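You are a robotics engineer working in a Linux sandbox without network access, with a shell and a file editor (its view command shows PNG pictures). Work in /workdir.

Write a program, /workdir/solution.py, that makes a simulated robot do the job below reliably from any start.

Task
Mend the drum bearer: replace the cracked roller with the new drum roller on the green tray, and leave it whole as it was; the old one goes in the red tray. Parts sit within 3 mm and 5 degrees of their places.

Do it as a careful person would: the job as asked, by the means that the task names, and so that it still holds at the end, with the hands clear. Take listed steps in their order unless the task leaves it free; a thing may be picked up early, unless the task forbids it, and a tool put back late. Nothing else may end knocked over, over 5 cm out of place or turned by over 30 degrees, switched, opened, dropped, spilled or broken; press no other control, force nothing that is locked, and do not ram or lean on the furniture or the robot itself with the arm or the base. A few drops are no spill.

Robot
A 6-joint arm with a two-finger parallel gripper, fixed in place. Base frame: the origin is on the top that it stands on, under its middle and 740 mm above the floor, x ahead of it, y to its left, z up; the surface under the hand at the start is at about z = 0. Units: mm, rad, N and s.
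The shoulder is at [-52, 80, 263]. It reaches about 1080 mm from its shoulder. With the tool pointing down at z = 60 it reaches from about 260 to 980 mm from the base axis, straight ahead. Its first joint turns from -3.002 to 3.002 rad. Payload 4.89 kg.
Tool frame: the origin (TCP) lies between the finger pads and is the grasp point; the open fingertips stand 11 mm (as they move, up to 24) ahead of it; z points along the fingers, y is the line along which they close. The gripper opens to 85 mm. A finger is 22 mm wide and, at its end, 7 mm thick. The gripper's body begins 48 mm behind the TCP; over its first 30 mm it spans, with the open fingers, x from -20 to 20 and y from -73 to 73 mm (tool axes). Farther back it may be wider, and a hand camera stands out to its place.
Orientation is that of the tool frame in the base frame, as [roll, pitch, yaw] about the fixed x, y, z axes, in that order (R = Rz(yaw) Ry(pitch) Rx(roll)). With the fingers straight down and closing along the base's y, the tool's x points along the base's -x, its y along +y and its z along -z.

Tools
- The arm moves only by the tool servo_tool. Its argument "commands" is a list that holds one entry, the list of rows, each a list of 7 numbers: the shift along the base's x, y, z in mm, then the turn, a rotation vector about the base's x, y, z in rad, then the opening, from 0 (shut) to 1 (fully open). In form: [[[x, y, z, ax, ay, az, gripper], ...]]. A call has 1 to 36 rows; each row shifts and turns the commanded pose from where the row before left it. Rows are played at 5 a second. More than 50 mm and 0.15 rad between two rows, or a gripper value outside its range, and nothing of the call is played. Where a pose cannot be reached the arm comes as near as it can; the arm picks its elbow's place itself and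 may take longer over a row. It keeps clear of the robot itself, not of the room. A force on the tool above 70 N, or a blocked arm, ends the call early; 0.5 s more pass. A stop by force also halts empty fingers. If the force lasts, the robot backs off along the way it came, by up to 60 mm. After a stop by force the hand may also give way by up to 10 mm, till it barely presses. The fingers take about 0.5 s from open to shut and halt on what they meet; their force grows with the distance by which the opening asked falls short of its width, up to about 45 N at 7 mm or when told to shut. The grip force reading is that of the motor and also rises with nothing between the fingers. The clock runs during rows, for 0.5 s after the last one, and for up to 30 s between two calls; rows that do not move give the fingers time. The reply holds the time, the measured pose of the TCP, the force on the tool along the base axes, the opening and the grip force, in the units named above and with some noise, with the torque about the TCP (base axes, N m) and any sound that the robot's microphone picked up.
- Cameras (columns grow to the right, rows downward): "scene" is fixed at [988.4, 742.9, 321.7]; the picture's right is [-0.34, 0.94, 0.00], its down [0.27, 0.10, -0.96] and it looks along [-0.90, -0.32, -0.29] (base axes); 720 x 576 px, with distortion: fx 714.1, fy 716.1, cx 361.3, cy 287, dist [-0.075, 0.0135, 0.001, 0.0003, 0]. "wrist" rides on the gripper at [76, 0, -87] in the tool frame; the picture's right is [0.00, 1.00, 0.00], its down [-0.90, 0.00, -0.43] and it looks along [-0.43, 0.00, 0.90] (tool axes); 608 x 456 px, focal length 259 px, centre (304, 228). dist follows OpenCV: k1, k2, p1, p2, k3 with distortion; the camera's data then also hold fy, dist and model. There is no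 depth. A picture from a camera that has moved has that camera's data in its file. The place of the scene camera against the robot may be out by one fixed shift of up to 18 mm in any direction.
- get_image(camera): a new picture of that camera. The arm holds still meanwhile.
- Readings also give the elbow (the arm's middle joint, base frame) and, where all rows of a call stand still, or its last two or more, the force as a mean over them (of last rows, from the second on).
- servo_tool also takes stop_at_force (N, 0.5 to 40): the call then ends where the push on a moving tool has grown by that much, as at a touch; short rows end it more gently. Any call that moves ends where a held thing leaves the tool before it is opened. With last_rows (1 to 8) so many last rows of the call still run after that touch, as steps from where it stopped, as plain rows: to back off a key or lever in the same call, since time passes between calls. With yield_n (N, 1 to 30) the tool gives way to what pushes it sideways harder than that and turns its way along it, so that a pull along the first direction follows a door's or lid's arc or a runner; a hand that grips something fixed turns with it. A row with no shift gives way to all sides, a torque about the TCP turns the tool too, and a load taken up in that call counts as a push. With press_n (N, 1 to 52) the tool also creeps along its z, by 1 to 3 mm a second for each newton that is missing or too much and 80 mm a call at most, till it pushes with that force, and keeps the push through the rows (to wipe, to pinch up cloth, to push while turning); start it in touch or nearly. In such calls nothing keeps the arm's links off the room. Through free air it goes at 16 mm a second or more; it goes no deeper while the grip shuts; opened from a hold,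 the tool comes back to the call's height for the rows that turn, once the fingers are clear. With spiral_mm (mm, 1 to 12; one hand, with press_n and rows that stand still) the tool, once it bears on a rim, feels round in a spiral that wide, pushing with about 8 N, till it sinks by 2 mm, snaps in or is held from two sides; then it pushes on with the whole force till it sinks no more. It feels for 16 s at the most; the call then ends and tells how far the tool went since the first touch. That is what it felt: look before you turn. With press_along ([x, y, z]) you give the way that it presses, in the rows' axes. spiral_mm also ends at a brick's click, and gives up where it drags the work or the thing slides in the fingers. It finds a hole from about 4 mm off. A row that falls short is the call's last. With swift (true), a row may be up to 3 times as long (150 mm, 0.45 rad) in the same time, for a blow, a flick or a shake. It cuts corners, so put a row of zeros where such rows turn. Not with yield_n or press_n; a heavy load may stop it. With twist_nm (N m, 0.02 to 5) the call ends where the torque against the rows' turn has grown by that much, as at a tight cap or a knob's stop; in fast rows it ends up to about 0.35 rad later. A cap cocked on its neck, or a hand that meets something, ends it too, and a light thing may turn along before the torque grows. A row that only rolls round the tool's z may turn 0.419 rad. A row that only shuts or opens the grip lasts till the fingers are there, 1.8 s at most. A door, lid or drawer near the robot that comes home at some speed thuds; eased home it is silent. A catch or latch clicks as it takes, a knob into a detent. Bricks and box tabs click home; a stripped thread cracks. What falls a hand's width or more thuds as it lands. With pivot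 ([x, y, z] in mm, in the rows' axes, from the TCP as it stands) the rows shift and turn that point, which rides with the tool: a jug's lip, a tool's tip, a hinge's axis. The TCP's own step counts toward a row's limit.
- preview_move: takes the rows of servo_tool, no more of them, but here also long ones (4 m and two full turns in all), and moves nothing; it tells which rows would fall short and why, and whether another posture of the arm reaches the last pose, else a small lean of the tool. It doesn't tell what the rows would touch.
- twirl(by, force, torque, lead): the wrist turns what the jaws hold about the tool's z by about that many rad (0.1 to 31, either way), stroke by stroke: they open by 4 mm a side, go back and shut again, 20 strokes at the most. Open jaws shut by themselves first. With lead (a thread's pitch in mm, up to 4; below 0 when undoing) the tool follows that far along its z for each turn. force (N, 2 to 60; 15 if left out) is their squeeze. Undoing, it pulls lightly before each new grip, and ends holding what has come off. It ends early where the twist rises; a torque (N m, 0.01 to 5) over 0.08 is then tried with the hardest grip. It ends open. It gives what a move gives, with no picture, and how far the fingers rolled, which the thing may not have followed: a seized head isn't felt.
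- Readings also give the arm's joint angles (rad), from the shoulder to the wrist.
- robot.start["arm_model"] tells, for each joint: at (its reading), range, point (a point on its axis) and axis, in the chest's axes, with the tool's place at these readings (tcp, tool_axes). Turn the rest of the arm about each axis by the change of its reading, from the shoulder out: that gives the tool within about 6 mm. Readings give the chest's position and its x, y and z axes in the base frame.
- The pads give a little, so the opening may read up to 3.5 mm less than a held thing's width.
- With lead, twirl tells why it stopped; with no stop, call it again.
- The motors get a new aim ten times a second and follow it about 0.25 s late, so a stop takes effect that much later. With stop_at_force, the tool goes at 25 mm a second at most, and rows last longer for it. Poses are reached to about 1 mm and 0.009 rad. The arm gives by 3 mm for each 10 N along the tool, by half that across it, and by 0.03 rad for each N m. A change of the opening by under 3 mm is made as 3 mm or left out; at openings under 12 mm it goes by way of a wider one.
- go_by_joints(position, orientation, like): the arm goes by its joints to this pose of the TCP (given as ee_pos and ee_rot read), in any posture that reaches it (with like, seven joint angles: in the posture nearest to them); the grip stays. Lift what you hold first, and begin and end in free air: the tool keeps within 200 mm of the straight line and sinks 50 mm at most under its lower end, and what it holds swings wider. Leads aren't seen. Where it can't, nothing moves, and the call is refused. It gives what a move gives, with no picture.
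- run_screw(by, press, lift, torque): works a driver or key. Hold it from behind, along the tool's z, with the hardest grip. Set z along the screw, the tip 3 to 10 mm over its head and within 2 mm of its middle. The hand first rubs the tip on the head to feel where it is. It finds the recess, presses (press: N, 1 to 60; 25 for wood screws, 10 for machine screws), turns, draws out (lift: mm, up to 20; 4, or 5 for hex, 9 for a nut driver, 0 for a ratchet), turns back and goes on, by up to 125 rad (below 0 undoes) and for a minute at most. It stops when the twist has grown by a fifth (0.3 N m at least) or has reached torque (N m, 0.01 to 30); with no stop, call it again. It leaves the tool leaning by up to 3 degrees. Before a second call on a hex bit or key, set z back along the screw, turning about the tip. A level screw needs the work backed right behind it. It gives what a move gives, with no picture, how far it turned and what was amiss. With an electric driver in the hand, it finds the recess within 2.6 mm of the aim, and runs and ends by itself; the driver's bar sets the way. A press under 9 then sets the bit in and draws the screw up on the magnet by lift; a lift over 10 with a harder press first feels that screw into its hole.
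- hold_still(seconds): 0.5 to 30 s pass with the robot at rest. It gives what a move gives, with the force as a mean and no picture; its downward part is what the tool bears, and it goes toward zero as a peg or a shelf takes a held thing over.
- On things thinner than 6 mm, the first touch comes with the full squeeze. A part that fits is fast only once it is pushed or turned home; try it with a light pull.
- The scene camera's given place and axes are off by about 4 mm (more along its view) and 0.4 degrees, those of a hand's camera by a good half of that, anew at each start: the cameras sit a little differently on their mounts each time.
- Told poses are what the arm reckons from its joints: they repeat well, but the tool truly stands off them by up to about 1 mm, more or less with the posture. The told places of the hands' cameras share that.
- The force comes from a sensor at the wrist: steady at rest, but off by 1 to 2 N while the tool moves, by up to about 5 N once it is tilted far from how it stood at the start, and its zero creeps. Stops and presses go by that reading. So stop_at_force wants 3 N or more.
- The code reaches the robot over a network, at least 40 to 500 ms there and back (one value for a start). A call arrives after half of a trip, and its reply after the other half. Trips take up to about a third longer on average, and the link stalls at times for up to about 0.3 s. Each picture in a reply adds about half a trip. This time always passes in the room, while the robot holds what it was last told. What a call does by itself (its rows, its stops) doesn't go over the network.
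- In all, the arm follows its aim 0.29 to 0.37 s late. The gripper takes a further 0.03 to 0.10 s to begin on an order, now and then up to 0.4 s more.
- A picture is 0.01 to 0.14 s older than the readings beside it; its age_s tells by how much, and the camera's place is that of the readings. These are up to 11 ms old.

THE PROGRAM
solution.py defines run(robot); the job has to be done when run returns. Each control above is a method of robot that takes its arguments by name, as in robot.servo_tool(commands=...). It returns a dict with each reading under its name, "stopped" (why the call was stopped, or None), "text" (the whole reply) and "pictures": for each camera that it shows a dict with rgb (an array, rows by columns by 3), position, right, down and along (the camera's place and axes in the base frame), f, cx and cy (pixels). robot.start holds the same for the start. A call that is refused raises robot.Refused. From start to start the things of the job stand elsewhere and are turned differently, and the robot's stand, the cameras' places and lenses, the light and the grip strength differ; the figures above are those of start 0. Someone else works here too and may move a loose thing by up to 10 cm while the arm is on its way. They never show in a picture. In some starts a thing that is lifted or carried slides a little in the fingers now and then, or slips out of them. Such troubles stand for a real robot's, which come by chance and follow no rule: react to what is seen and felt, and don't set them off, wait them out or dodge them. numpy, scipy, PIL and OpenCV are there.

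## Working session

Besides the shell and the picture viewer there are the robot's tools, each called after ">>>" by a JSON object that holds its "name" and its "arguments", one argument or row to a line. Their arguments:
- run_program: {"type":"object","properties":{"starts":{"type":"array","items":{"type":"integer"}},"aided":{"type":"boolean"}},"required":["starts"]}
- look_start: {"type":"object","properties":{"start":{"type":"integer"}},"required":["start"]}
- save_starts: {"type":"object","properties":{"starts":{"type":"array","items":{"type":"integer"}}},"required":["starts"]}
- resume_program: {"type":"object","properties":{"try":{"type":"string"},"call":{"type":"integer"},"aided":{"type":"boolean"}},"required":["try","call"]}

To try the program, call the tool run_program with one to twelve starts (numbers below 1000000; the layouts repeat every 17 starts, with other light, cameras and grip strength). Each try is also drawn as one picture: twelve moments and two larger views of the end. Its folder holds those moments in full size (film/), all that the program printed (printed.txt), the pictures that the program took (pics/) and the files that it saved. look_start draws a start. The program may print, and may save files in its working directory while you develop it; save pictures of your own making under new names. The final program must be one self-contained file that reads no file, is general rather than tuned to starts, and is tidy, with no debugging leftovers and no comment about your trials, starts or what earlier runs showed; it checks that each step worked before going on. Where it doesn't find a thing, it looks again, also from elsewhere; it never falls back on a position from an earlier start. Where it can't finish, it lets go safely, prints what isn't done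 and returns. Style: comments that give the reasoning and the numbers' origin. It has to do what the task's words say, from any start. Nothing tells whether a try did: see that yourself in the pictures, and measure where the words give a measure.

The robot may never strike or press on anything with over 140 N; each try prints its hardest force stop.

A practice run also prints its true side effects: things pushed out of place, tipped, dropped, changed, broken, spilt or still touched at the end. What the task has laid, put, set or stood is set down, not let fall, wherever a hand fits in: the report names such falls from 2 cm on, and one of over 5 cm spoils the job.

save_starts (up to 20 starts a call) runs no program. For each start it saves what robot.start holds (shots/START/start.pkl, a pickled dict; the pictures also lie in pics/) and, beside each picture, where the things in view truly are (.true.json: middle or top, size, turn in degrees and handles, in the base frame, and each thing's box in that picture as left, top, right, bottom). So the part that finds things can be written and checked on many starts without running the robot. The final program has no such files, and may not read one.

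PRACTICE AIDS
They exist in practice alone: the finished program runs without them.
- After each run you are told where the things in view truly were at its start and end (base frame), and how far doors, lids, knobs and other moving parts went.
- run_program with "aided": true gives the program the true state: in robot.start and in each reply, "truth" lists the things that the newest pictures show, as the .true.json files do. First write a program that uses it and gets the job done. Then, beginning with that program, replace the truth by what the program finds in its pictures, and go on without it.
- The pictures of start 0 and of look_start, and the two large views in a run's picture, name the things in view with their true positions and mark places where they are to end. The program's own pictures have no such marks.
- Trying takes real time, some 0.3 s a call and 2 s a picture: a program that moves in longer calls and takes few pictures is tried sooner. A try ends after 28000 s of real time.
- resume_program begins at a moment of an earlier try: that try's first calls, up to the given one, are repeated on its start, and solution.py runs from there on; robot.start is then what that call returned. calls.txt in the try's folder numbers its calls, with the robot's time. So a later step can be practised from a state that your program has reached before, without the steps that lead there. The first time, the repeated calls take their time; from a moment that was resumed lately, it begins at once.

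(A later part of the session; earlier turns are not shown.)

```bash
cd /workdir && ls && cat build.sh && cat p1_vision.py
```

```text
__pycache__
aided1.py
aided2.py
aided3.py
build.sh
cal.pkl
col.py
data.py
dbg.py
final.py
geo.py
mont.py
p1_old.py
p1_vision.py
p2_arm.py
p3_job.py
pics
runs
shots
solution.py
start0
t1.py
t2.py
t3.py
t4.py
t5.py
t6.py
t7.py
v
x1.py
#!/bin/bash
# build.sh [extra files...]  -> solution.py ; final.py is always the clean one
cd /workdir; cat p1_vision.py p2_arm.py p3_job.py > final.py; cat final.py "$@" > solution.py; python -m py_compile solution.py && wc -l final.py
"""Replace the cracked roller of the drum bearer with the new one.

Each axle carries, from below, a roller, a thrust collar and a snap-on cap.
The program takes cap and collar off the cracked roller's axle and parks them
on the table, lays the cracked roller in the red tray, and builds the axle up
again with the new roller.

All four parts are plain cylinders of known size, so they are measured by
fitting their outlines to the edges in the hand camera's pictures.  Every move
of a part runs in one loop: look where it is, stop if that is its place,
otherwise fetch it and look again.  That loop also deals with a part that was
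shifted by someone else or has slipped from the fingers.

Units are mm, rad and N in the robot's base frame; the table is at z = 0.
"""
import copy
from collections import namedtuple

import cv2
import numpy as np
from scipy import ndimage
from scipy.spatial.transform import Rotation

# ---------------------------------------------------------------- the things

# Sizes as measured on the parts.  `seat` is the height of the underside when
# the part sits on its axle, `disc` the radius of a roller's light face inside
# the tyre, `colour` the key by which View finds the part.  The cap's height is
# that of its wall; the shallow dome on top hardly shows in its outline.
Part = namedtuple("Part", "name radius height seat disc colour")
CAP = Part("axle cap", 10.0, 12.7, 55.0, None, "yellow")
COLLAR = Part("thrust collar", 14.0, 10.0, 45.0, None, "blue")
OLD_ROLLER = Part("cracked roller", 29.0, 22.0, 23.0, 22.1, "brown")
NEW_ROLLER = Part("new roller", 29.0, 22.0, 23.0, 22.1, "black")

AXLE_SPACING = 110.0
AXLE_TOP = 64.0
PLATE_LENGTH, PLATE_WIDTH, PLATE_TOP = 220.0, 90.0, 12.0
TRAY_FLOOR, TRAY_RIM = 4.0, 20.0
UP = np.array([0.0, 0.0, 1.0])


def unit(vector):
    return vector / np.linalg.norm(vector, axis=-1, keepdims=True)


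def heading(angle):
    return np.stack([np.cos(angle), np.sin(angle)], axis=-1)


def gap(a, b):
    """Distance between two places, seen from above."""
    return float(np.hypot(a[0] - b[0], a[1] - b[1]))


# ------------------------------------------------------------------ pictures

class View:
    """One picture with its camera, in colours that make the table (1, 1, 1)."""

    def __init__(self, picture, covers=()):
        self.covers = list(covers)          # what stands between the camera and the scene
        self.told_origin = np.array(picture["position"], float)
        self.told_axes = np.array([picture[k] for k in ("right", "down", "along")], float)
        self.origin, self.axes = self.told_origin, self.told_axes
        self.focal = np.array([picture["f"], picture.get("fy", picture["f"])], float)
        self.middle = np.array([picture["cx"], picture["cy"]], float)
        # Only k1 matters: the other terms shift the picture's corner by 2 px.
        self.bend = float(picture["dist"][0]) if "dist" in picture else 0.0

        # A blur of 0.8 px calms the grain.  Most of the nearly grey pixels
        # that are neither black nor burnt out show the table; dividing by
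        # them removes the camera's colour cast and exposure.
        rgb = cv2.GaussianBlur(np.asarray(picture["rgb"], np.float32), (0, 0), 0.8)
        some = rgb[::4, ::4].reshape(-1, 3)
        level = some.mean(axis=1)
        grey = (level > 60) & (level < 245) & (np.ptp(some, axis=1) < 0.3 * level)
        rgb /= np.median(some[grey], axis=0) if grey.sum() > 200 else 170.0
        self.planes = r, g, b = cv2.split(rgb)
        # A colour's share is its lead over the other channels divided by the
        # brightness, so shade hardly changes it.  The 0.15 keeps the grain in
        # black from counting as colour.
        total = r + g + b + 0.15
        self.layers = {"yellow": (np.minimum(r, g) - b) / total, "blue": (b - np.maximum(r, g)) / total,
                       "red": (r - np.maximum(g, b)) / total, "green": (g - np.maximum(r, b)) / total,
                       "light": rgb.max(axis=2), "dark": -rgb.max(axis=2)}

    def mounted(self, error):
        """This view with the camera shifted and turned by `error` (own axes)."""
        view = copy.copy(self)
        view.origin = self.told_origin + error[:3] @ self.told_axes
        view.axes = Rotation.from_rotvec(error[3:]).as_matrix() @ self.told_axes
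        return view

    def behind(self, body):
        """This view with one more thing known to be in the way."""
        view = copy.copy(self)
        view.covers = self.covers + [body]
        return view

    def project(self, points):
        seen = (points - self.origin) @ self.axes.T
        flat = seen[..., :2] / np.maximum(seen[..., 2:], 1.0)
        if self.bend:
            flat = flat * (1 + self.bend * np.minimum((flat ** 2).sum(-1, keepdims=True), 1.0))
        return flat * self.focal + self.middle

    def ray(self, pixel):
        flat = (np.asarray(pixel) - self.middle) / self.focal
        return unit(np.append(flat / (1 + self.bend * (flat @ flat)), 1.0) @ self.axes)

    def on_level(self, pixel, z):
        """Where the pixel's ray meets the height z; None if it never does."""
        ray = self.ray(pixel)
        if ray[2] > -0.05:
            return None
        return self.origin + ray * (z - self.origin[2]) / ray[2]

    def shows(self, pixels, margin=2):
        rows, columns = self.planes[0].shape
        return np.all((pixels >= margin) & (pixels < [columns - 1 - margin, rows - 1 - margin]), axis=-1)

    @staticmethod
    def sample(image, pixels):
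        return ndimage.map_coordinates(np.asarray(image, np.float32), [pixels[..., 1], pixels[..., 0]],
                                       order=1, mode="nearest")

    def mask(self, colour):
        """The pixels of one colour.

        Cap, collar and trays have shares of 0.15 to 0.35 of their colours, the
        cracked roller 0.04 to 0.12 of yellow; the new tyre is grey and a third
        as light as the table.
        """
        share = {name: self.layers[name] for name in ("yellow", "blue", "red", "green")}
        if colour == "brown":
            return (share["yellow"] > 0.022) & (share["red"] > 0) & (share["red"] < 0.17)
        if colour == "black":
            return (self.layers["light"] < 0.55) & (np.max(list(share.values()), axis=0) < 0.05)
        if colour == "yellow":
            return (share["yellow"] > 0.125) & (share["red"] < 0.12) & (share["green"] < 0.03)
        return share[colour] > 0.1

    def patches(self, colour):
        """Convex outlines of the connected patches of a colour, largest first."""
        mask = cv2.morphologyEx(self.mask(colour).astype(np.uint8), cv2.MORPH_OPEN, np.ones((2, 2), np.uint8))
        contours, _ = cv2.findContours(mask, cv2.RETR_EXTERNAL, cv2.CHAIN_APPROX_SIMPLE)
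        hulls = [cv2.convexHull(contour) for contour in contours]
        return sorted((h for h in hulls if cv2.contourArea(h) > 12), key=cv2.contourArea, reverse=True)

    def sightings(self, part, z):
        """Places at height z where a patch has the part's colour and about its size."""
        places = []
        for hull in self.patches(part.colour):
            moments = cv2.moments(hull)
            place = self.on_level(np.array([moments["m10"], moments["m01"]]) / moments["m00"], z)
            if place is not None:
                # From any side the cylinder covers about as much as a ball of its radius.
                sight = place - self.origin
                slant = unit(sight) @ self.axes[2]
                radius = np.sqrt(moments["m00"] / np.pi * slant ** 3) * np.linalg.norm(sight) / self.focal[0]
                if 0.55 < radius / part.radius < 1.6:
                    places.append(place)
        return places


# ------------------------------------------------------- fitting to the edges

# An edge of a body as a camera sees it: points and tangents in the body's own
# frame, and the layer that is higher on its inner side (None: either way).
Edge = namedtuple("Edge", "points tangents layer")


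class Cylinder:
    """A part at a pose."""

    def __init__(self, part, centre, axis=UP):
        self.part, self.centre, self.axis = part, np.array(centre, float), unit(np.array(axis, float))
        # The shortest turn from upright to the axis; it varies smoothly as the fit tilts the axis.
        x, y, z = self.axis
        self.frame = np.array([[1 - x * x / (1 + z), -x * y / (1 + z), -x],
                               [-x * y / (1 + z), 1 - y * y / (1 + z), -y], [x, y, z]])

    @classmethod
    def seated(cls, part, axle, lift=0.0):
        return cls(part, [axle[0], axle[1], part.seat + part.height / 2 + lift])

    @property
    def tilt(self):
        return float(np.arccos(min(1.0, abs(self.axis[2]))))

    @property
    def underside(self):
        """Height of the lowest point."""
        return self.centre[2] - self.part.height / 2 * np.cos(self.tilt) - self.part.radius * np.sin(self.tilt)

    def place(self, points):
        return self.centre + points @ self.frame

    def edges(self, view):
        # Blur makes a round outline look about 0.2 mm smaller than it is.
        radius, half = self.part.radius - 0.2, self.part.height / 2
        eye = self.frame @ (view.origin - self.centre)
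        turn = np.linspace(0, 2 * np.pi, 48, endpoint=False)
        out = np.column_stack([heading(turn), 0 * turn])
        along = np.cross(UP, out)
        side_seen = out @ eye > radius
        points, tangents, discs = [], [], []
        for end in (1, -1):
            # A rim is on the outline where just one of its two faces is seen.
            end_seen = end * eye[2] > half
            points.append((out * radius + end * half * UP)[side_seen != end_seen])
            tangents.append(along[side_seen != end_seen])
            if self.part.disc and end * eye[2] - half > 0.3 * np.linalg.norm(eye):
                discs.append(Edge(out * self.part.disc + end * half * UP, along, "light"))
        if np.hypot(*eye[:2]) > radius + 0.3 * abs(eye[2]):
            # Seen from aslant, two straight flanks join the rims.
            for sign in (1, -1):
                flank = np.arctan2(eye[1], eye[0]) + sign * np.arccos(radius / np.hypot(*eye[:2]))
                points.append([[*heading(flank) * radius, z] for z in np.linspace(-0.6, 0.6, 4) * half])
                tangents.append([UP] * 4)
        layer = "dark" if self.part.disc else self.part.colour
        return [Edge(np.vstack(points), np.vstack(tangents), layer)] + discs

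    def hides(self, view, points):
        """Which of the points lie behind this body, with 1.5 mm to spare."""
        start = (points - self.centre) @ self.frame.T
        way = self.frame @ (view.origin - self.centre) - start
        hidden = np.zeros(len(points), bool)
        for z in np.linspace(-0.5, 0.5, 5) * self.part.height:
            share = (z - start[:, 2]) / np.where(abs(way[:, 2]) > 1e-6, way[:, 2], 1e-6)
            crossing = start[:, :2] + share[:, None] * way[:, :2]
            hidden |= (share > -0.001) & (np.hypot(*crossing.T) < self.part.radius + 1.5)
        return hidden


class Plate:
    """The top face of the bearer's plate, given by its two axles."""

    def __init__(self, axle, other_axle, lift=0.0):
        self.centre = np.append((axle + other_axle) / 2, PLATE_TOP + lift)
        x, y = unit(axle - other_axle)
        self.frame = np.array([[x, y, 0], [-y, x, 0], UP])

    def place(self, points):
        return self.centre + points @ self.frame

    def edges(self, view):
        long = [[x * PLATE_LENGTH, y * PLATE_WIDTH, 0] for y in (-0.5, 0.5) for x in np.linspace(-0.47, 0.47, 24)]
        short = [[x * PLATE_LENGTH, y * PLATE_WIDTH, 0] for x in (-0.5, 0.5) for y in np.linspace(-0.42, 0.42, 8)]
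        tangents = [[1, 0, 0]] * len(long) + [[0, 1, 0]] * len(short)
        # Bright steel mirrors the room, so it may be lighter or darker than the table.
        return [Edge(np.array(long + short), np.array(tangents, float), None)]

    def distance(self, places):
        """How far places lie outside the plate, seen from above."""
        local = (np.asarray(places)[..., :2] - self.centre[:2]) @ self.frame[:2, :2].T
        return np.linalg.norm(np.maximum(abs(local) - [PLATE_LENGTH / 2, PLATE_WIDTH / 2], 0), axis=-1)


Match = namedtuple("Match", "points normals targets sought")


def match(view, body, covers, reach):
    """Search the picture across the body's visible edges, `reach` px either way."""
    steps = np.arange(-reach - 1.5, reach + 1.6, 0.5)
    middle = view.project(body.centre)
    points, normals, targets, sought = [], [], [], 0
    for edge in body.edges(view):
        world = body.place(edge.points)
        pixels = view.project(world)
        seen = view.shows(pixels)
        for cover in covers + view.covers:
            seen &= ~cover.hides(view, world)
        along = unit(view.project(body.place(edge.points + 0.1 * edge.tangents)) - pixels + 1e-9)[seen]
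        pixels = pixels[seen]
        normal = along[:, ::-1] * [1, -1]
        normal *= np.where(((pixels - middle) * normal).sum(axis=1) < 0, -1, 1)[:, None]
        lines = pixels[:, None] + steps[:, None] * normal[:, None]
        # Three parallel lines are averaged against the grain.
        lines = np.stack([lines + side * along[:, None] for side in (-1, 0, 1)])
        colours = np.stack([view.sample(plane, lines).mean(axis=0) for plane in view.planes], axis=-1)
        slope = np.linalg.norm(colours[:, 3:-1] - colours[:, 1:-3], axis=-1)
        # An edge lies where the colour changes fastest; it counts by how far the
        # body's own layer falls across it, with a mild liking for near ones.
        fall = slope[:, 1:-1]
        if edge.layer:
            profile = view.sample(view.layers[edge.layer], lines).mean(axis=0)
            fall = profile[:, :-6] - profile[:, 6:]
        peaks = (slope[:, 1:-1] >= slope[:, :-2]) & (slope[:, 1:-1] > slope[:, 2:]) & (fall > 0.035)
        hit = np.flatnonzero(peaks.any(axis=1))
        best = (peaks * fall / (1 + (steps[3:-3] / reach) ** 2))[hit].argmax(axis=1)
        before, top, after = (slope[hit, best + k] for k in range(3))
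        offset = steps[3:-3][best] + 0.25 * (before - after) / (before - 2 * top + after)
        points.append(edge.points[seen][hit])
        normals.append(normal[hit])
        targets.append((pixels[hit] * normal[hit]).sum(axis=1) + offset)
        sought += len(pixels)
    return Match(np.vstack(points), np.vstack(normals), np.concatenate(targets), sought)


def match_all(scene, reach):
    """`scene` lists (view, bodies); later bodies may hide earlier ones."""
    return [match(view, body, bodies[i + 1:], reach) for view, bodies in scene for i, body in enumerate(bodies)]


def misfits(scene, matches):
    pairs = [(view, body) for view, bodies in scene for body in bodies]
    return [(view.project(body.place(m.points)) * m.normals).sum(axis=1) - m.targets
            for (view, body), m in zip(pairs, matches)]


def support(scene):
    """The share of the edge points that the pictures confirm to within a pixel."""
    matches = match_all(scene, 2)
    confirmed = sum((abs(misfit) < 1).sum() for misfit in misfits(scene, matches))
    return confirmed / max(30 * len(scene), sum(m.sought for m in matches))


def fit(scene_at, start, spread, reaches=(8, 4, 2, 2)):
    """Find the values for which scene_at(values) lies on the pictures' edges.

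    Gauss-Newton with Cauchy weights, so that fingers and shadows don't pull.
    `spread` says how far each value may well be from `start`; it decides only
    what the pictures leave open.  Returns the values and their support.
    """
    start, spread = np.array(start, float), np.array(spread, float)
    values = start.copy()
    for reach in reaches:
        matches = match_all(scene_at(values), reach)
        now = np.concatenate(misfits(scene_at(values), matches))
        slopes = np.column_stack([(np.concatenate(misfits(scene_at(values + nudge), matches)) - now) * 100
                                  for nudge in np.diag(spread / 100)])
        drift, step = (values - start) / spread, np.zeros(len(start))
        for width in (reach, reach / 2, reach / 4, reach / 4):
            weighted = slopes.T / (1 + ((now + slopes @ step) / width) ** 2)
            step = -np.linalg.solve(weighted @ slopes + np.eye(len(start)), weighted @ now + drift)
        values += step * spread
    return values, support(scene_at(values))


def stack(axle, parts=(NEW_ROLLER, COLLAR, CAP), lift=0.0):
    return [Cylinder.seated(part, axle, lift) for part in parts]


def fit_part(views, guess, spread, tilt_spread, reaches):
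    """Fit a part's centre and axis, starting from the Cylinder `guess`."""
    def posed(values):
        return Cylinder(guess.part, values[:3], guess.axis + values[3:] @ guess.frame[:2])

    values, score = fit(lambda values: [(view, [posed(values)]) for view in views],
                        [*guess.centre, 0, 0], [*spread, tilt_spread, tilt_spread], reaches)
    return posed(values), score


def fit_held(view, guess, closing):
    """Fit a part between the pads, where it can only slide and swivel about `closing`."""
    across = unit(np.cross(closing, guess.axis))

    def posed(values):
        return Cylinder(guess.part, guess.centre + values[:3] @ [across, guess.axis, closing],
                        guess.axis * np.cos(values[3]) + across * np.sin(values[3]))

    values, score = fit(lambda values: [(view, [posed(values)])], [0] * 4, [2, 2, 0.7, 0.1], (6, 3, 2, 2))
    return posed(values), score


# ------------------------------------------------------------- finding things

# True parts get a support of 0.7 to 1; the leaflet's drawings stay under 0.3.
CONFIRMED = 0.5


def looks_cracked(view, roller):
    """The cracked roller is brown and tan all over, a sound one black and white."""
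    ring = np.column_stack([heading(np.linspace(0, 2 * np.pi, 24)) * 25.5, np.full(24, roller.part.height / 2)])
    return view.sample(view.mask("brown"), view.project(roller.place(ring))).mean() > 0.45


def sight_stacks(view):
    """Places of complete stacks (roller, collar, cap) in a picture."""
    fits = [fit(lambda axle: [(view, stack(axle))], place[:2], [10, 10], (4, 2, 2))
            for place in view.sightings(CAP, CAP.seat + CAP.height / 2)]
    return [axle for axle, score in sorted(fits, key=lambda f: -f[1]) if score > CONFIRMED]


def fit_bearer(views, axle, twin, parts, height_spread=0.3):
    """Fit the plate, the sound twin stack and `parts` on the axle being mended."""
    def axles(values):
        return values[:2] + AXLE_SPACING * heading(values[2]), values[:2]

    def scene_at(values):
        (axle, twin), lift = axles(values), values[3]
        bodies = [Plate(axle, twin, lift), *stack(twin, lift=lift), *stack(axle, parts, lift)]
        return [(view, bodies) for view in views]

    values, score = fit(scene_at, [*twin, np.arctan2(*(axle - twin)[::-1]), 0], [5, 5, 0.15, height_spread])
    return *axles(values), score


def sight_bearer(views, parts):
    """The axle being mended and its twin, or None.

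    Finds the sound stack, then tries the plate all round it.  The height is
    left free, as the camera may be up to 10 mm off along its view.
    """
    for view in views:
        for twin in sight_stacks(view):
            if not looks_cracked(view, stack(twin)[0]):
                fits = [fit_bearer([view], twin + heading(angle), twin, parts, 6) for angle in np.arange(0, 2 * np.pi, 0.15)]
                axle, twin, score = max(fits, key=lambda f: f[2])
                if score > 0.65 and (OLD_ROLLER not in parts or looks_cracked(view, stack(axle)[0])):
                    return axle, twin
    return None


def sight_tray(view, colour):
    """Outline of as much of a tray (260 x 220 mm) as the picture shows, or None."""
    for hull in view.patches(colour)[:4]:
        corners = [view.on_level(pixel, TRAY_RIM / 2) for pixel in hull[:, 0]]
        if all(corner is not None for corner in corners):
            outline = np.array(corners, np.float32)[:, :2].copy()
            if cv2.contourArea(outline) > 12000 and max(cv2.minAreaRect(outline)[1]) < 330:
                return outline
    return None


def middle_of(outline):
    moments = cv2.moments(outline)
    return np.array([moments["m10"], moments["m01"]]) / moments["m00"]


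def depth_in(outline, place):
    """How far a place lies inside an outline; negative outside."""
    return cv2.pointPolygonTest(outline, (float(place[0]), float(place[1])), True)


def measure(part, views, places, possible):
    """The part's pose in two or more views, or None.

    Starts from the given places and from every patch of the part's colour:
    upright first, and on its side if that doesn't fit well.
    """
    def attempt(guess):
        body, score = fit_part(views, guess, [12, 12, 12], 0.3, (10, 5, 2, 2))
        cracked = part.disc and any(looks_cracked(view, body) for view in views)
        return body, score if possible(body) and bool(cracked) == (part is OLD_ROLLER) else 0.0

    def seen_at(z):
        return [place for view in views for place in view.sightings(part, z)]

    fits = [attempt(Cylinder(part, place)) for place in [*places, *seen_at(part.height / 2 + TRAY_FLOOR)]]
    if max((score for _, score in fits), default=0) < 0.8:
        fits += [attempt(Cylinder(part, place, [*heading(angle), rise]))
                 for place in seen_at(part.radius + 2) for angle in np.arange(6) * np.pi / 3 for rise in (0.1, 1.0)]
    body, score = max(fits, key=lambda f: f[1], default=(None, 0))
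    return body if score > CONFIRMED else None


def bare_table(views, plate, around):
    """Places on a 4 mm grid, with how much bare table each has round it.

    Bare is what is grey, about as light as the table and free of edges.  The
    plate counts as bare here; the caller keeps off it by its known shape.
    """
    steps = np.arange(-320, 321, 4.0)
    grid = np.stack([*np.meshgrid(around[0] + steps, around[1] + steps), np.zeros((len(steps),) * 2)], axis=-1)
    bare = plate.distance(grid) < 30
    for view in views:
        pixels = view.project(grid)
        light = view.sample(view.layers["light"], pixels)
        colour = np.max([view.sample(view.layers[name], pixels) for name in ("yellow", "blue", "red", "green")], axis=0)
        contrast = ndimage.maximum_filter(light, 3) - ndimage.minimum_filter(light, 3)
        bare |= view.shows(pixels) & (abs(light - 1) < 0.45) & (colour < 0.04) & (contrast < 0.1)
    room = 4 * ndimage.distance_transform_edt(np.pad(bare, 1))[1:-1, 1:-1]
    return grid[..., :2].reshape(-1, 2), room.ravel()
```

```bash
cd /workdir && cat p2_arm.py && cat dbg.py
```

```text
# -------------------------------------------------------------------- the arm

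class Mishap(Exception):
    """A step went wrong; looking again and repeating it may mend that."""


class Unfinished(Exception):
    """The job can't be carried on."""


FIRST_JOINT = np.array([60.0, 0.0])     # where the arm's upright axis stands
FULLY_OPEN = 85.0
STILL = [0.0] * 6

# `yaw` is the side that the hand's camera is on; `lean` tips the fingers
# toward that side, about the line along which they close.
Pose = namedtuple("Pose", "position yaw lean")


def attitude(yaw, lean):
    return Rotation.from_euler("ZYX", [yaw, -lean, np.pi])


def azimuth(place):
    return float(np.arctan2(place[1] - FIRST_JOINT[1], place[0] - FIRST_JOINT[0]))


def inward(place):
    """The yaw with the camera toward the base: the last joint is then mid-range."""
    return azimuth(place) + np.pi


def wrap(angle):
    return (angle + np.pi) % (2 * np.pi) - np.pi


def over(place, z, turn=0.0, lean=0.0):
    return Pose(np.array([place[0], place[1], z], float), inward(place) + turn, lean)


def raised(pose, by):
    return pose._replace(position=pose.position + by * UP)


def at_least(pose, z):
    return raised(pose, max(0.0, z - pose.position[2]))


def fingertip(width):
    """How far the fingertips stand ahead of the TCP; they swing back as they open."""
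    return float(np.interp(width, [0, 28, 58, 85], [24, 23.7, 19.4, 11]))


class Fingers:
    """The fingers as something that hides things from the hand's camera."""

    def __init__(self, pose, width):
        self.position, self.to_tool, self.width = pose.position, attitude(pose.yaw, pose.lean).inv(), width

    def hides(self, view, points):
        start = (points - self.position) @ self.to_tool.as_matrix().T
        way = self.to_tool.apply(view.origin - self.position) - start
        hidden = np.zeros(len(points), bool)
        for x in (-11, 11):
            # Where the line of sight passes the fingers' two narrow sides.
            # From their tips backward the links spread out by about 0.7 to 1.
            share = (x - start[:, 0]) / np.where(abs(way[:, 0]) > 1e-6, way[:, 0], 1e-6)
            _, y, z = (start + share[:, None] * way).T
            back, out = fingertip(self.width) + 1 - z, abs(y) - self.width / 2
            hidden |= (share > 0) & (share < 1) & (back > 0) & ((out > 0) | (z < -48)) & (out < 12 + 0.7 * back)
        return hidden


class Arm:
    """Moves, grips and listens."""

    def __init__(self, robot):
        self.robot, self.reply = robot, robot.start
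        self.opening = FULLY_OPEN
        self.held_width = None      # while set, every call checks that the part is still there
        self.sounds = ""

    @property
    def pose(self):
        position = np.array(self.reply["ee_pos"], float)
        yaw, pitch, _ = Rotation.from_euler("xyz", self.reply["ee_rot"]).as_euler("ZYX")
        return Pose(position, inward(position) + wrap(yaw - inward(position)), -pitch)

    @property
    def push(self):
        """The force with which the hand bears down; negative for a pull."""
        return self.reply.get("mean force", self.reply["wrist_force"])[2]

    @property
    def grips_something(self):
        return self.opening < 10 and self.reply["grip_width"] > self.opening + 4

    def send(self, rows, openings=None, **options):
        """Play rows of shift and turn; tells whether they were stopped early."""
        openings = openings or [self.opening] * len(rows)
        self.opening = openings[-1]
        commands = [[*map(float, row), opening / FULLY_OPEN] for row, opening in zip(rows, openings)]
        self.reply = self.robot.servo_tool(commands=[commands], **options)
        self.sounds += f" {self.reply.get('heard') or ''}"
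        if self.held_width and abs(self.reply["grip_width"] - self.held_width) > 4:
            self.held_width = None
            raise Mishap("it slipped in the fingers")
        return bool(self.reply["stopped"])

    def play(self, rows, touch=None):
        """Play any number of rows and a still one, since the arm follows 0.35 s late."""
        rows = [*rows, STILL]
        options = {"stop_at_force": touch} if touch else {}
        return any(self.send(rows[i:i + 36], **options) for i in range(0, len(rows), 36))

    def shift(self, z, step, touch=None):
        """Go up or down from the commanded pose, as is right when in contact."""
        count = max(1, int(np.ceil(abs(z) / step)))
        return self.play([[0, 0, z / count, 0, 0, 0]] * count, touch)

    def rows_to(self, goal, step):
        start = self.pose
        way, yaw, lean = goal.position - start.position, goal.yaw - start.yaw, goal.lean - start.lean
        count = int(max(1, np.ceil(np.linalg.norm(way) / step), np.ceil(np.hypot(yaw, lean) / 0.12)))
        attitudes = [Rotation.from_euler("xyz", self.reply["ee_rot"])]
        attitudes += [attitude(start.yaw + yaw * k / count, start.lean + lean * k / count) for k in range(1, count + 1)]
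        return [[*way / count, *(b * a.inv()).as_rotvec()] for a, b in zip(attitudes, attitudes[1:])]

    def move(self, goal, step=40.0):
        """Go straight through free air.  A second go takes out what a press has left."""
        for _ in range(2):
            if self.play(self.rows_to(goal, step)):
                raise Mishap("the arm was stopped on its way")
            if np.linalg.norm(self.pose.position - goal.position) < 3:
                return
        raise Mishap("the arm fell short of its goal")

    def ease_down(self, goal):
        """Go down to a pose by feel; tells whether something was in the way.

        A single move ends up to 1 mm off.  Each of three short ones starts
        from the measured pose and takes out the last one's error, which
        leaves about 0.3 mm.
        """
        height = self.pose.position[2] - goal.position[2]
        return any(self.play(self.rows_to(raised(goal, z), 4.0), touch=7)
                   for z in (min(7, height * 0.7), min(3, height * 0.3), 0))

    def reaches(self, poses):
        rows, last = [], self.pose
        for pose in poses:
            turn = attitude(pose.yaw, pose.lean) * attitude(last.yaw, last.lean).inv()
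            rows.append([*map(float, pose.position - last.position), *map(float, turn.as_rotvec()), 1.0])
            last = pose
        return "would fall short" not in self.robot.preview_move(commands=[rows])["text"]

    def set_fingers(self, opening):
        self.held_width = None
        self.send([STILL] * 2, [min(opening, FULLY_OPEN)] * 2)


# ======================= development logging (not in the final file)
import pickle as _pk, time as _tm
_LOG=open('log.txt','w'); np.set_printoptions(precision=2,suppress=True,linewidth=200)
def _L(*a): print(*a,file=_LOG,flush=True)
_KN=['time_s','ee_pos','ee_rot','wrist_force','mean force','wrist_torque','grip_width','gripper_force','joint angles','elbow',"joints allow a turn about the tool's z of",'chest position','chest axes','truth','pictures']
class _Spy:
    def __init__(s,r): s.r=r; s.start=r.start; s.Refused=r.Refused; s.n=0; s.last=r.start; s.truth=None
    def servo_tool(s,**k):
        import sys
        l=s.last=s.r.servo_tool(**k); s.n+=1; f=sys._getframe(1); names=[]
        while f and len(names)<5:
            if f.f_code.co_name not in('send','play','<genexpr>','w','<lambda>'): names.append(f.f_code.co_name)
            f=f.f_back
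        ex=[x[:150] if 'as was asked' not in x else x[:18] for x in l['text'].split('\n') if x.split(':')[0] not in _KN]
        _L(s.n,'<'.join(names[:3]),l['time_s'],l['ee_pos'],l['ee_rot'],'F',l.get('mean force',l['wrist_force']),'w',l['grip_width'],*ex)
        return l
    def get_image(s,camera):
        r=s.r.get_image(camera=camera); s.n+=1; p=r['pictures'][camera]
        import json
        t=r.get('truth'); t=t['things'] if isinstance(t,dict) else t; s.truth=t or s.truth
        json.dump(dict(truth=t,pos=s.last['ee_pos'],rot=s.last['ee_rot'],w=s.last['grip_width'],cam={k:np.asarray(v).tolist() for k,v in p.items() if k!='rgb'}),open('t_%03d.json'%s.n,'w'))
        cv2.imwrite('t_%03d.png'%s.n,p['rgb'][:,:,::-1]); _L(s.n,'picture',camera); return r
    def preview_move(s,**k):
        r=s.r.preview_move(**k); s.n+=1
        if 'would fall' in r['text']: _L(s.n,'preview',r['text'][:140].replace('\n',' '))
        return r
def _b(b): return None if b is None else '%s %s tilt %.1f under %.1f'%(b.part.name,b.centre,np.degrees(b.tilt),b.underside)
def _spy(name,show):
    f=globals()[name]
    def w(*a,**k):
        t=_tm.time(); r=f(*a,**k); s=show(r,*a)
        if s: _L('   ',name,s,'%.1fs'%(_tm.time()-t))
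        return r
    globals()[name]=w
_spy('measure',lambda r,*a:str(_b(r)))
_spy('fit_part',lambda r,v,g,*a:'%s d %s s %.2f'%(_b(r[0]),r[0].centre-g.centre,r[1]) if len(v)==1 or r[1]>.45 else '')
_spy('fit_held',lambda r,v,g,c:'d %s y %.2f tilt %.1f s %.2f'%(r[0].centre-g.centre,(r[0].centre-g.centre)@c,np.degrees(np.cross(g.axis,r[0].axis)@c),r[1]))
_spy('fit_bearer',lambda r,v,a,t,*x:'daxle %s dtwin %s s %.2f'%(r[0]-a,r[1]-t,r[2]) if gap(a,t)>50 else '')
_spy('sight_bearer',lambda r,*a:str(r))
_spy('grasp_pose',lambda r,b,y,l:'turn %.2f lean %.2f'%(y-inward(b.centre),l))
_run=run
def run(robot):
    global _R
    _R=_Spy(robot); _run(_R); print('calls',_R.n,'time',_R.last['time_s'])
_cal=Job.calibrate
def _c(s,v):
    r=_cal(s,v); _L('    mount',s.mount,s.axle,s.twin); _pk.dump((s.mount,s.axle,s.twin),open('cal.pkl','wb')); return r
Job.calibrate=_c
```

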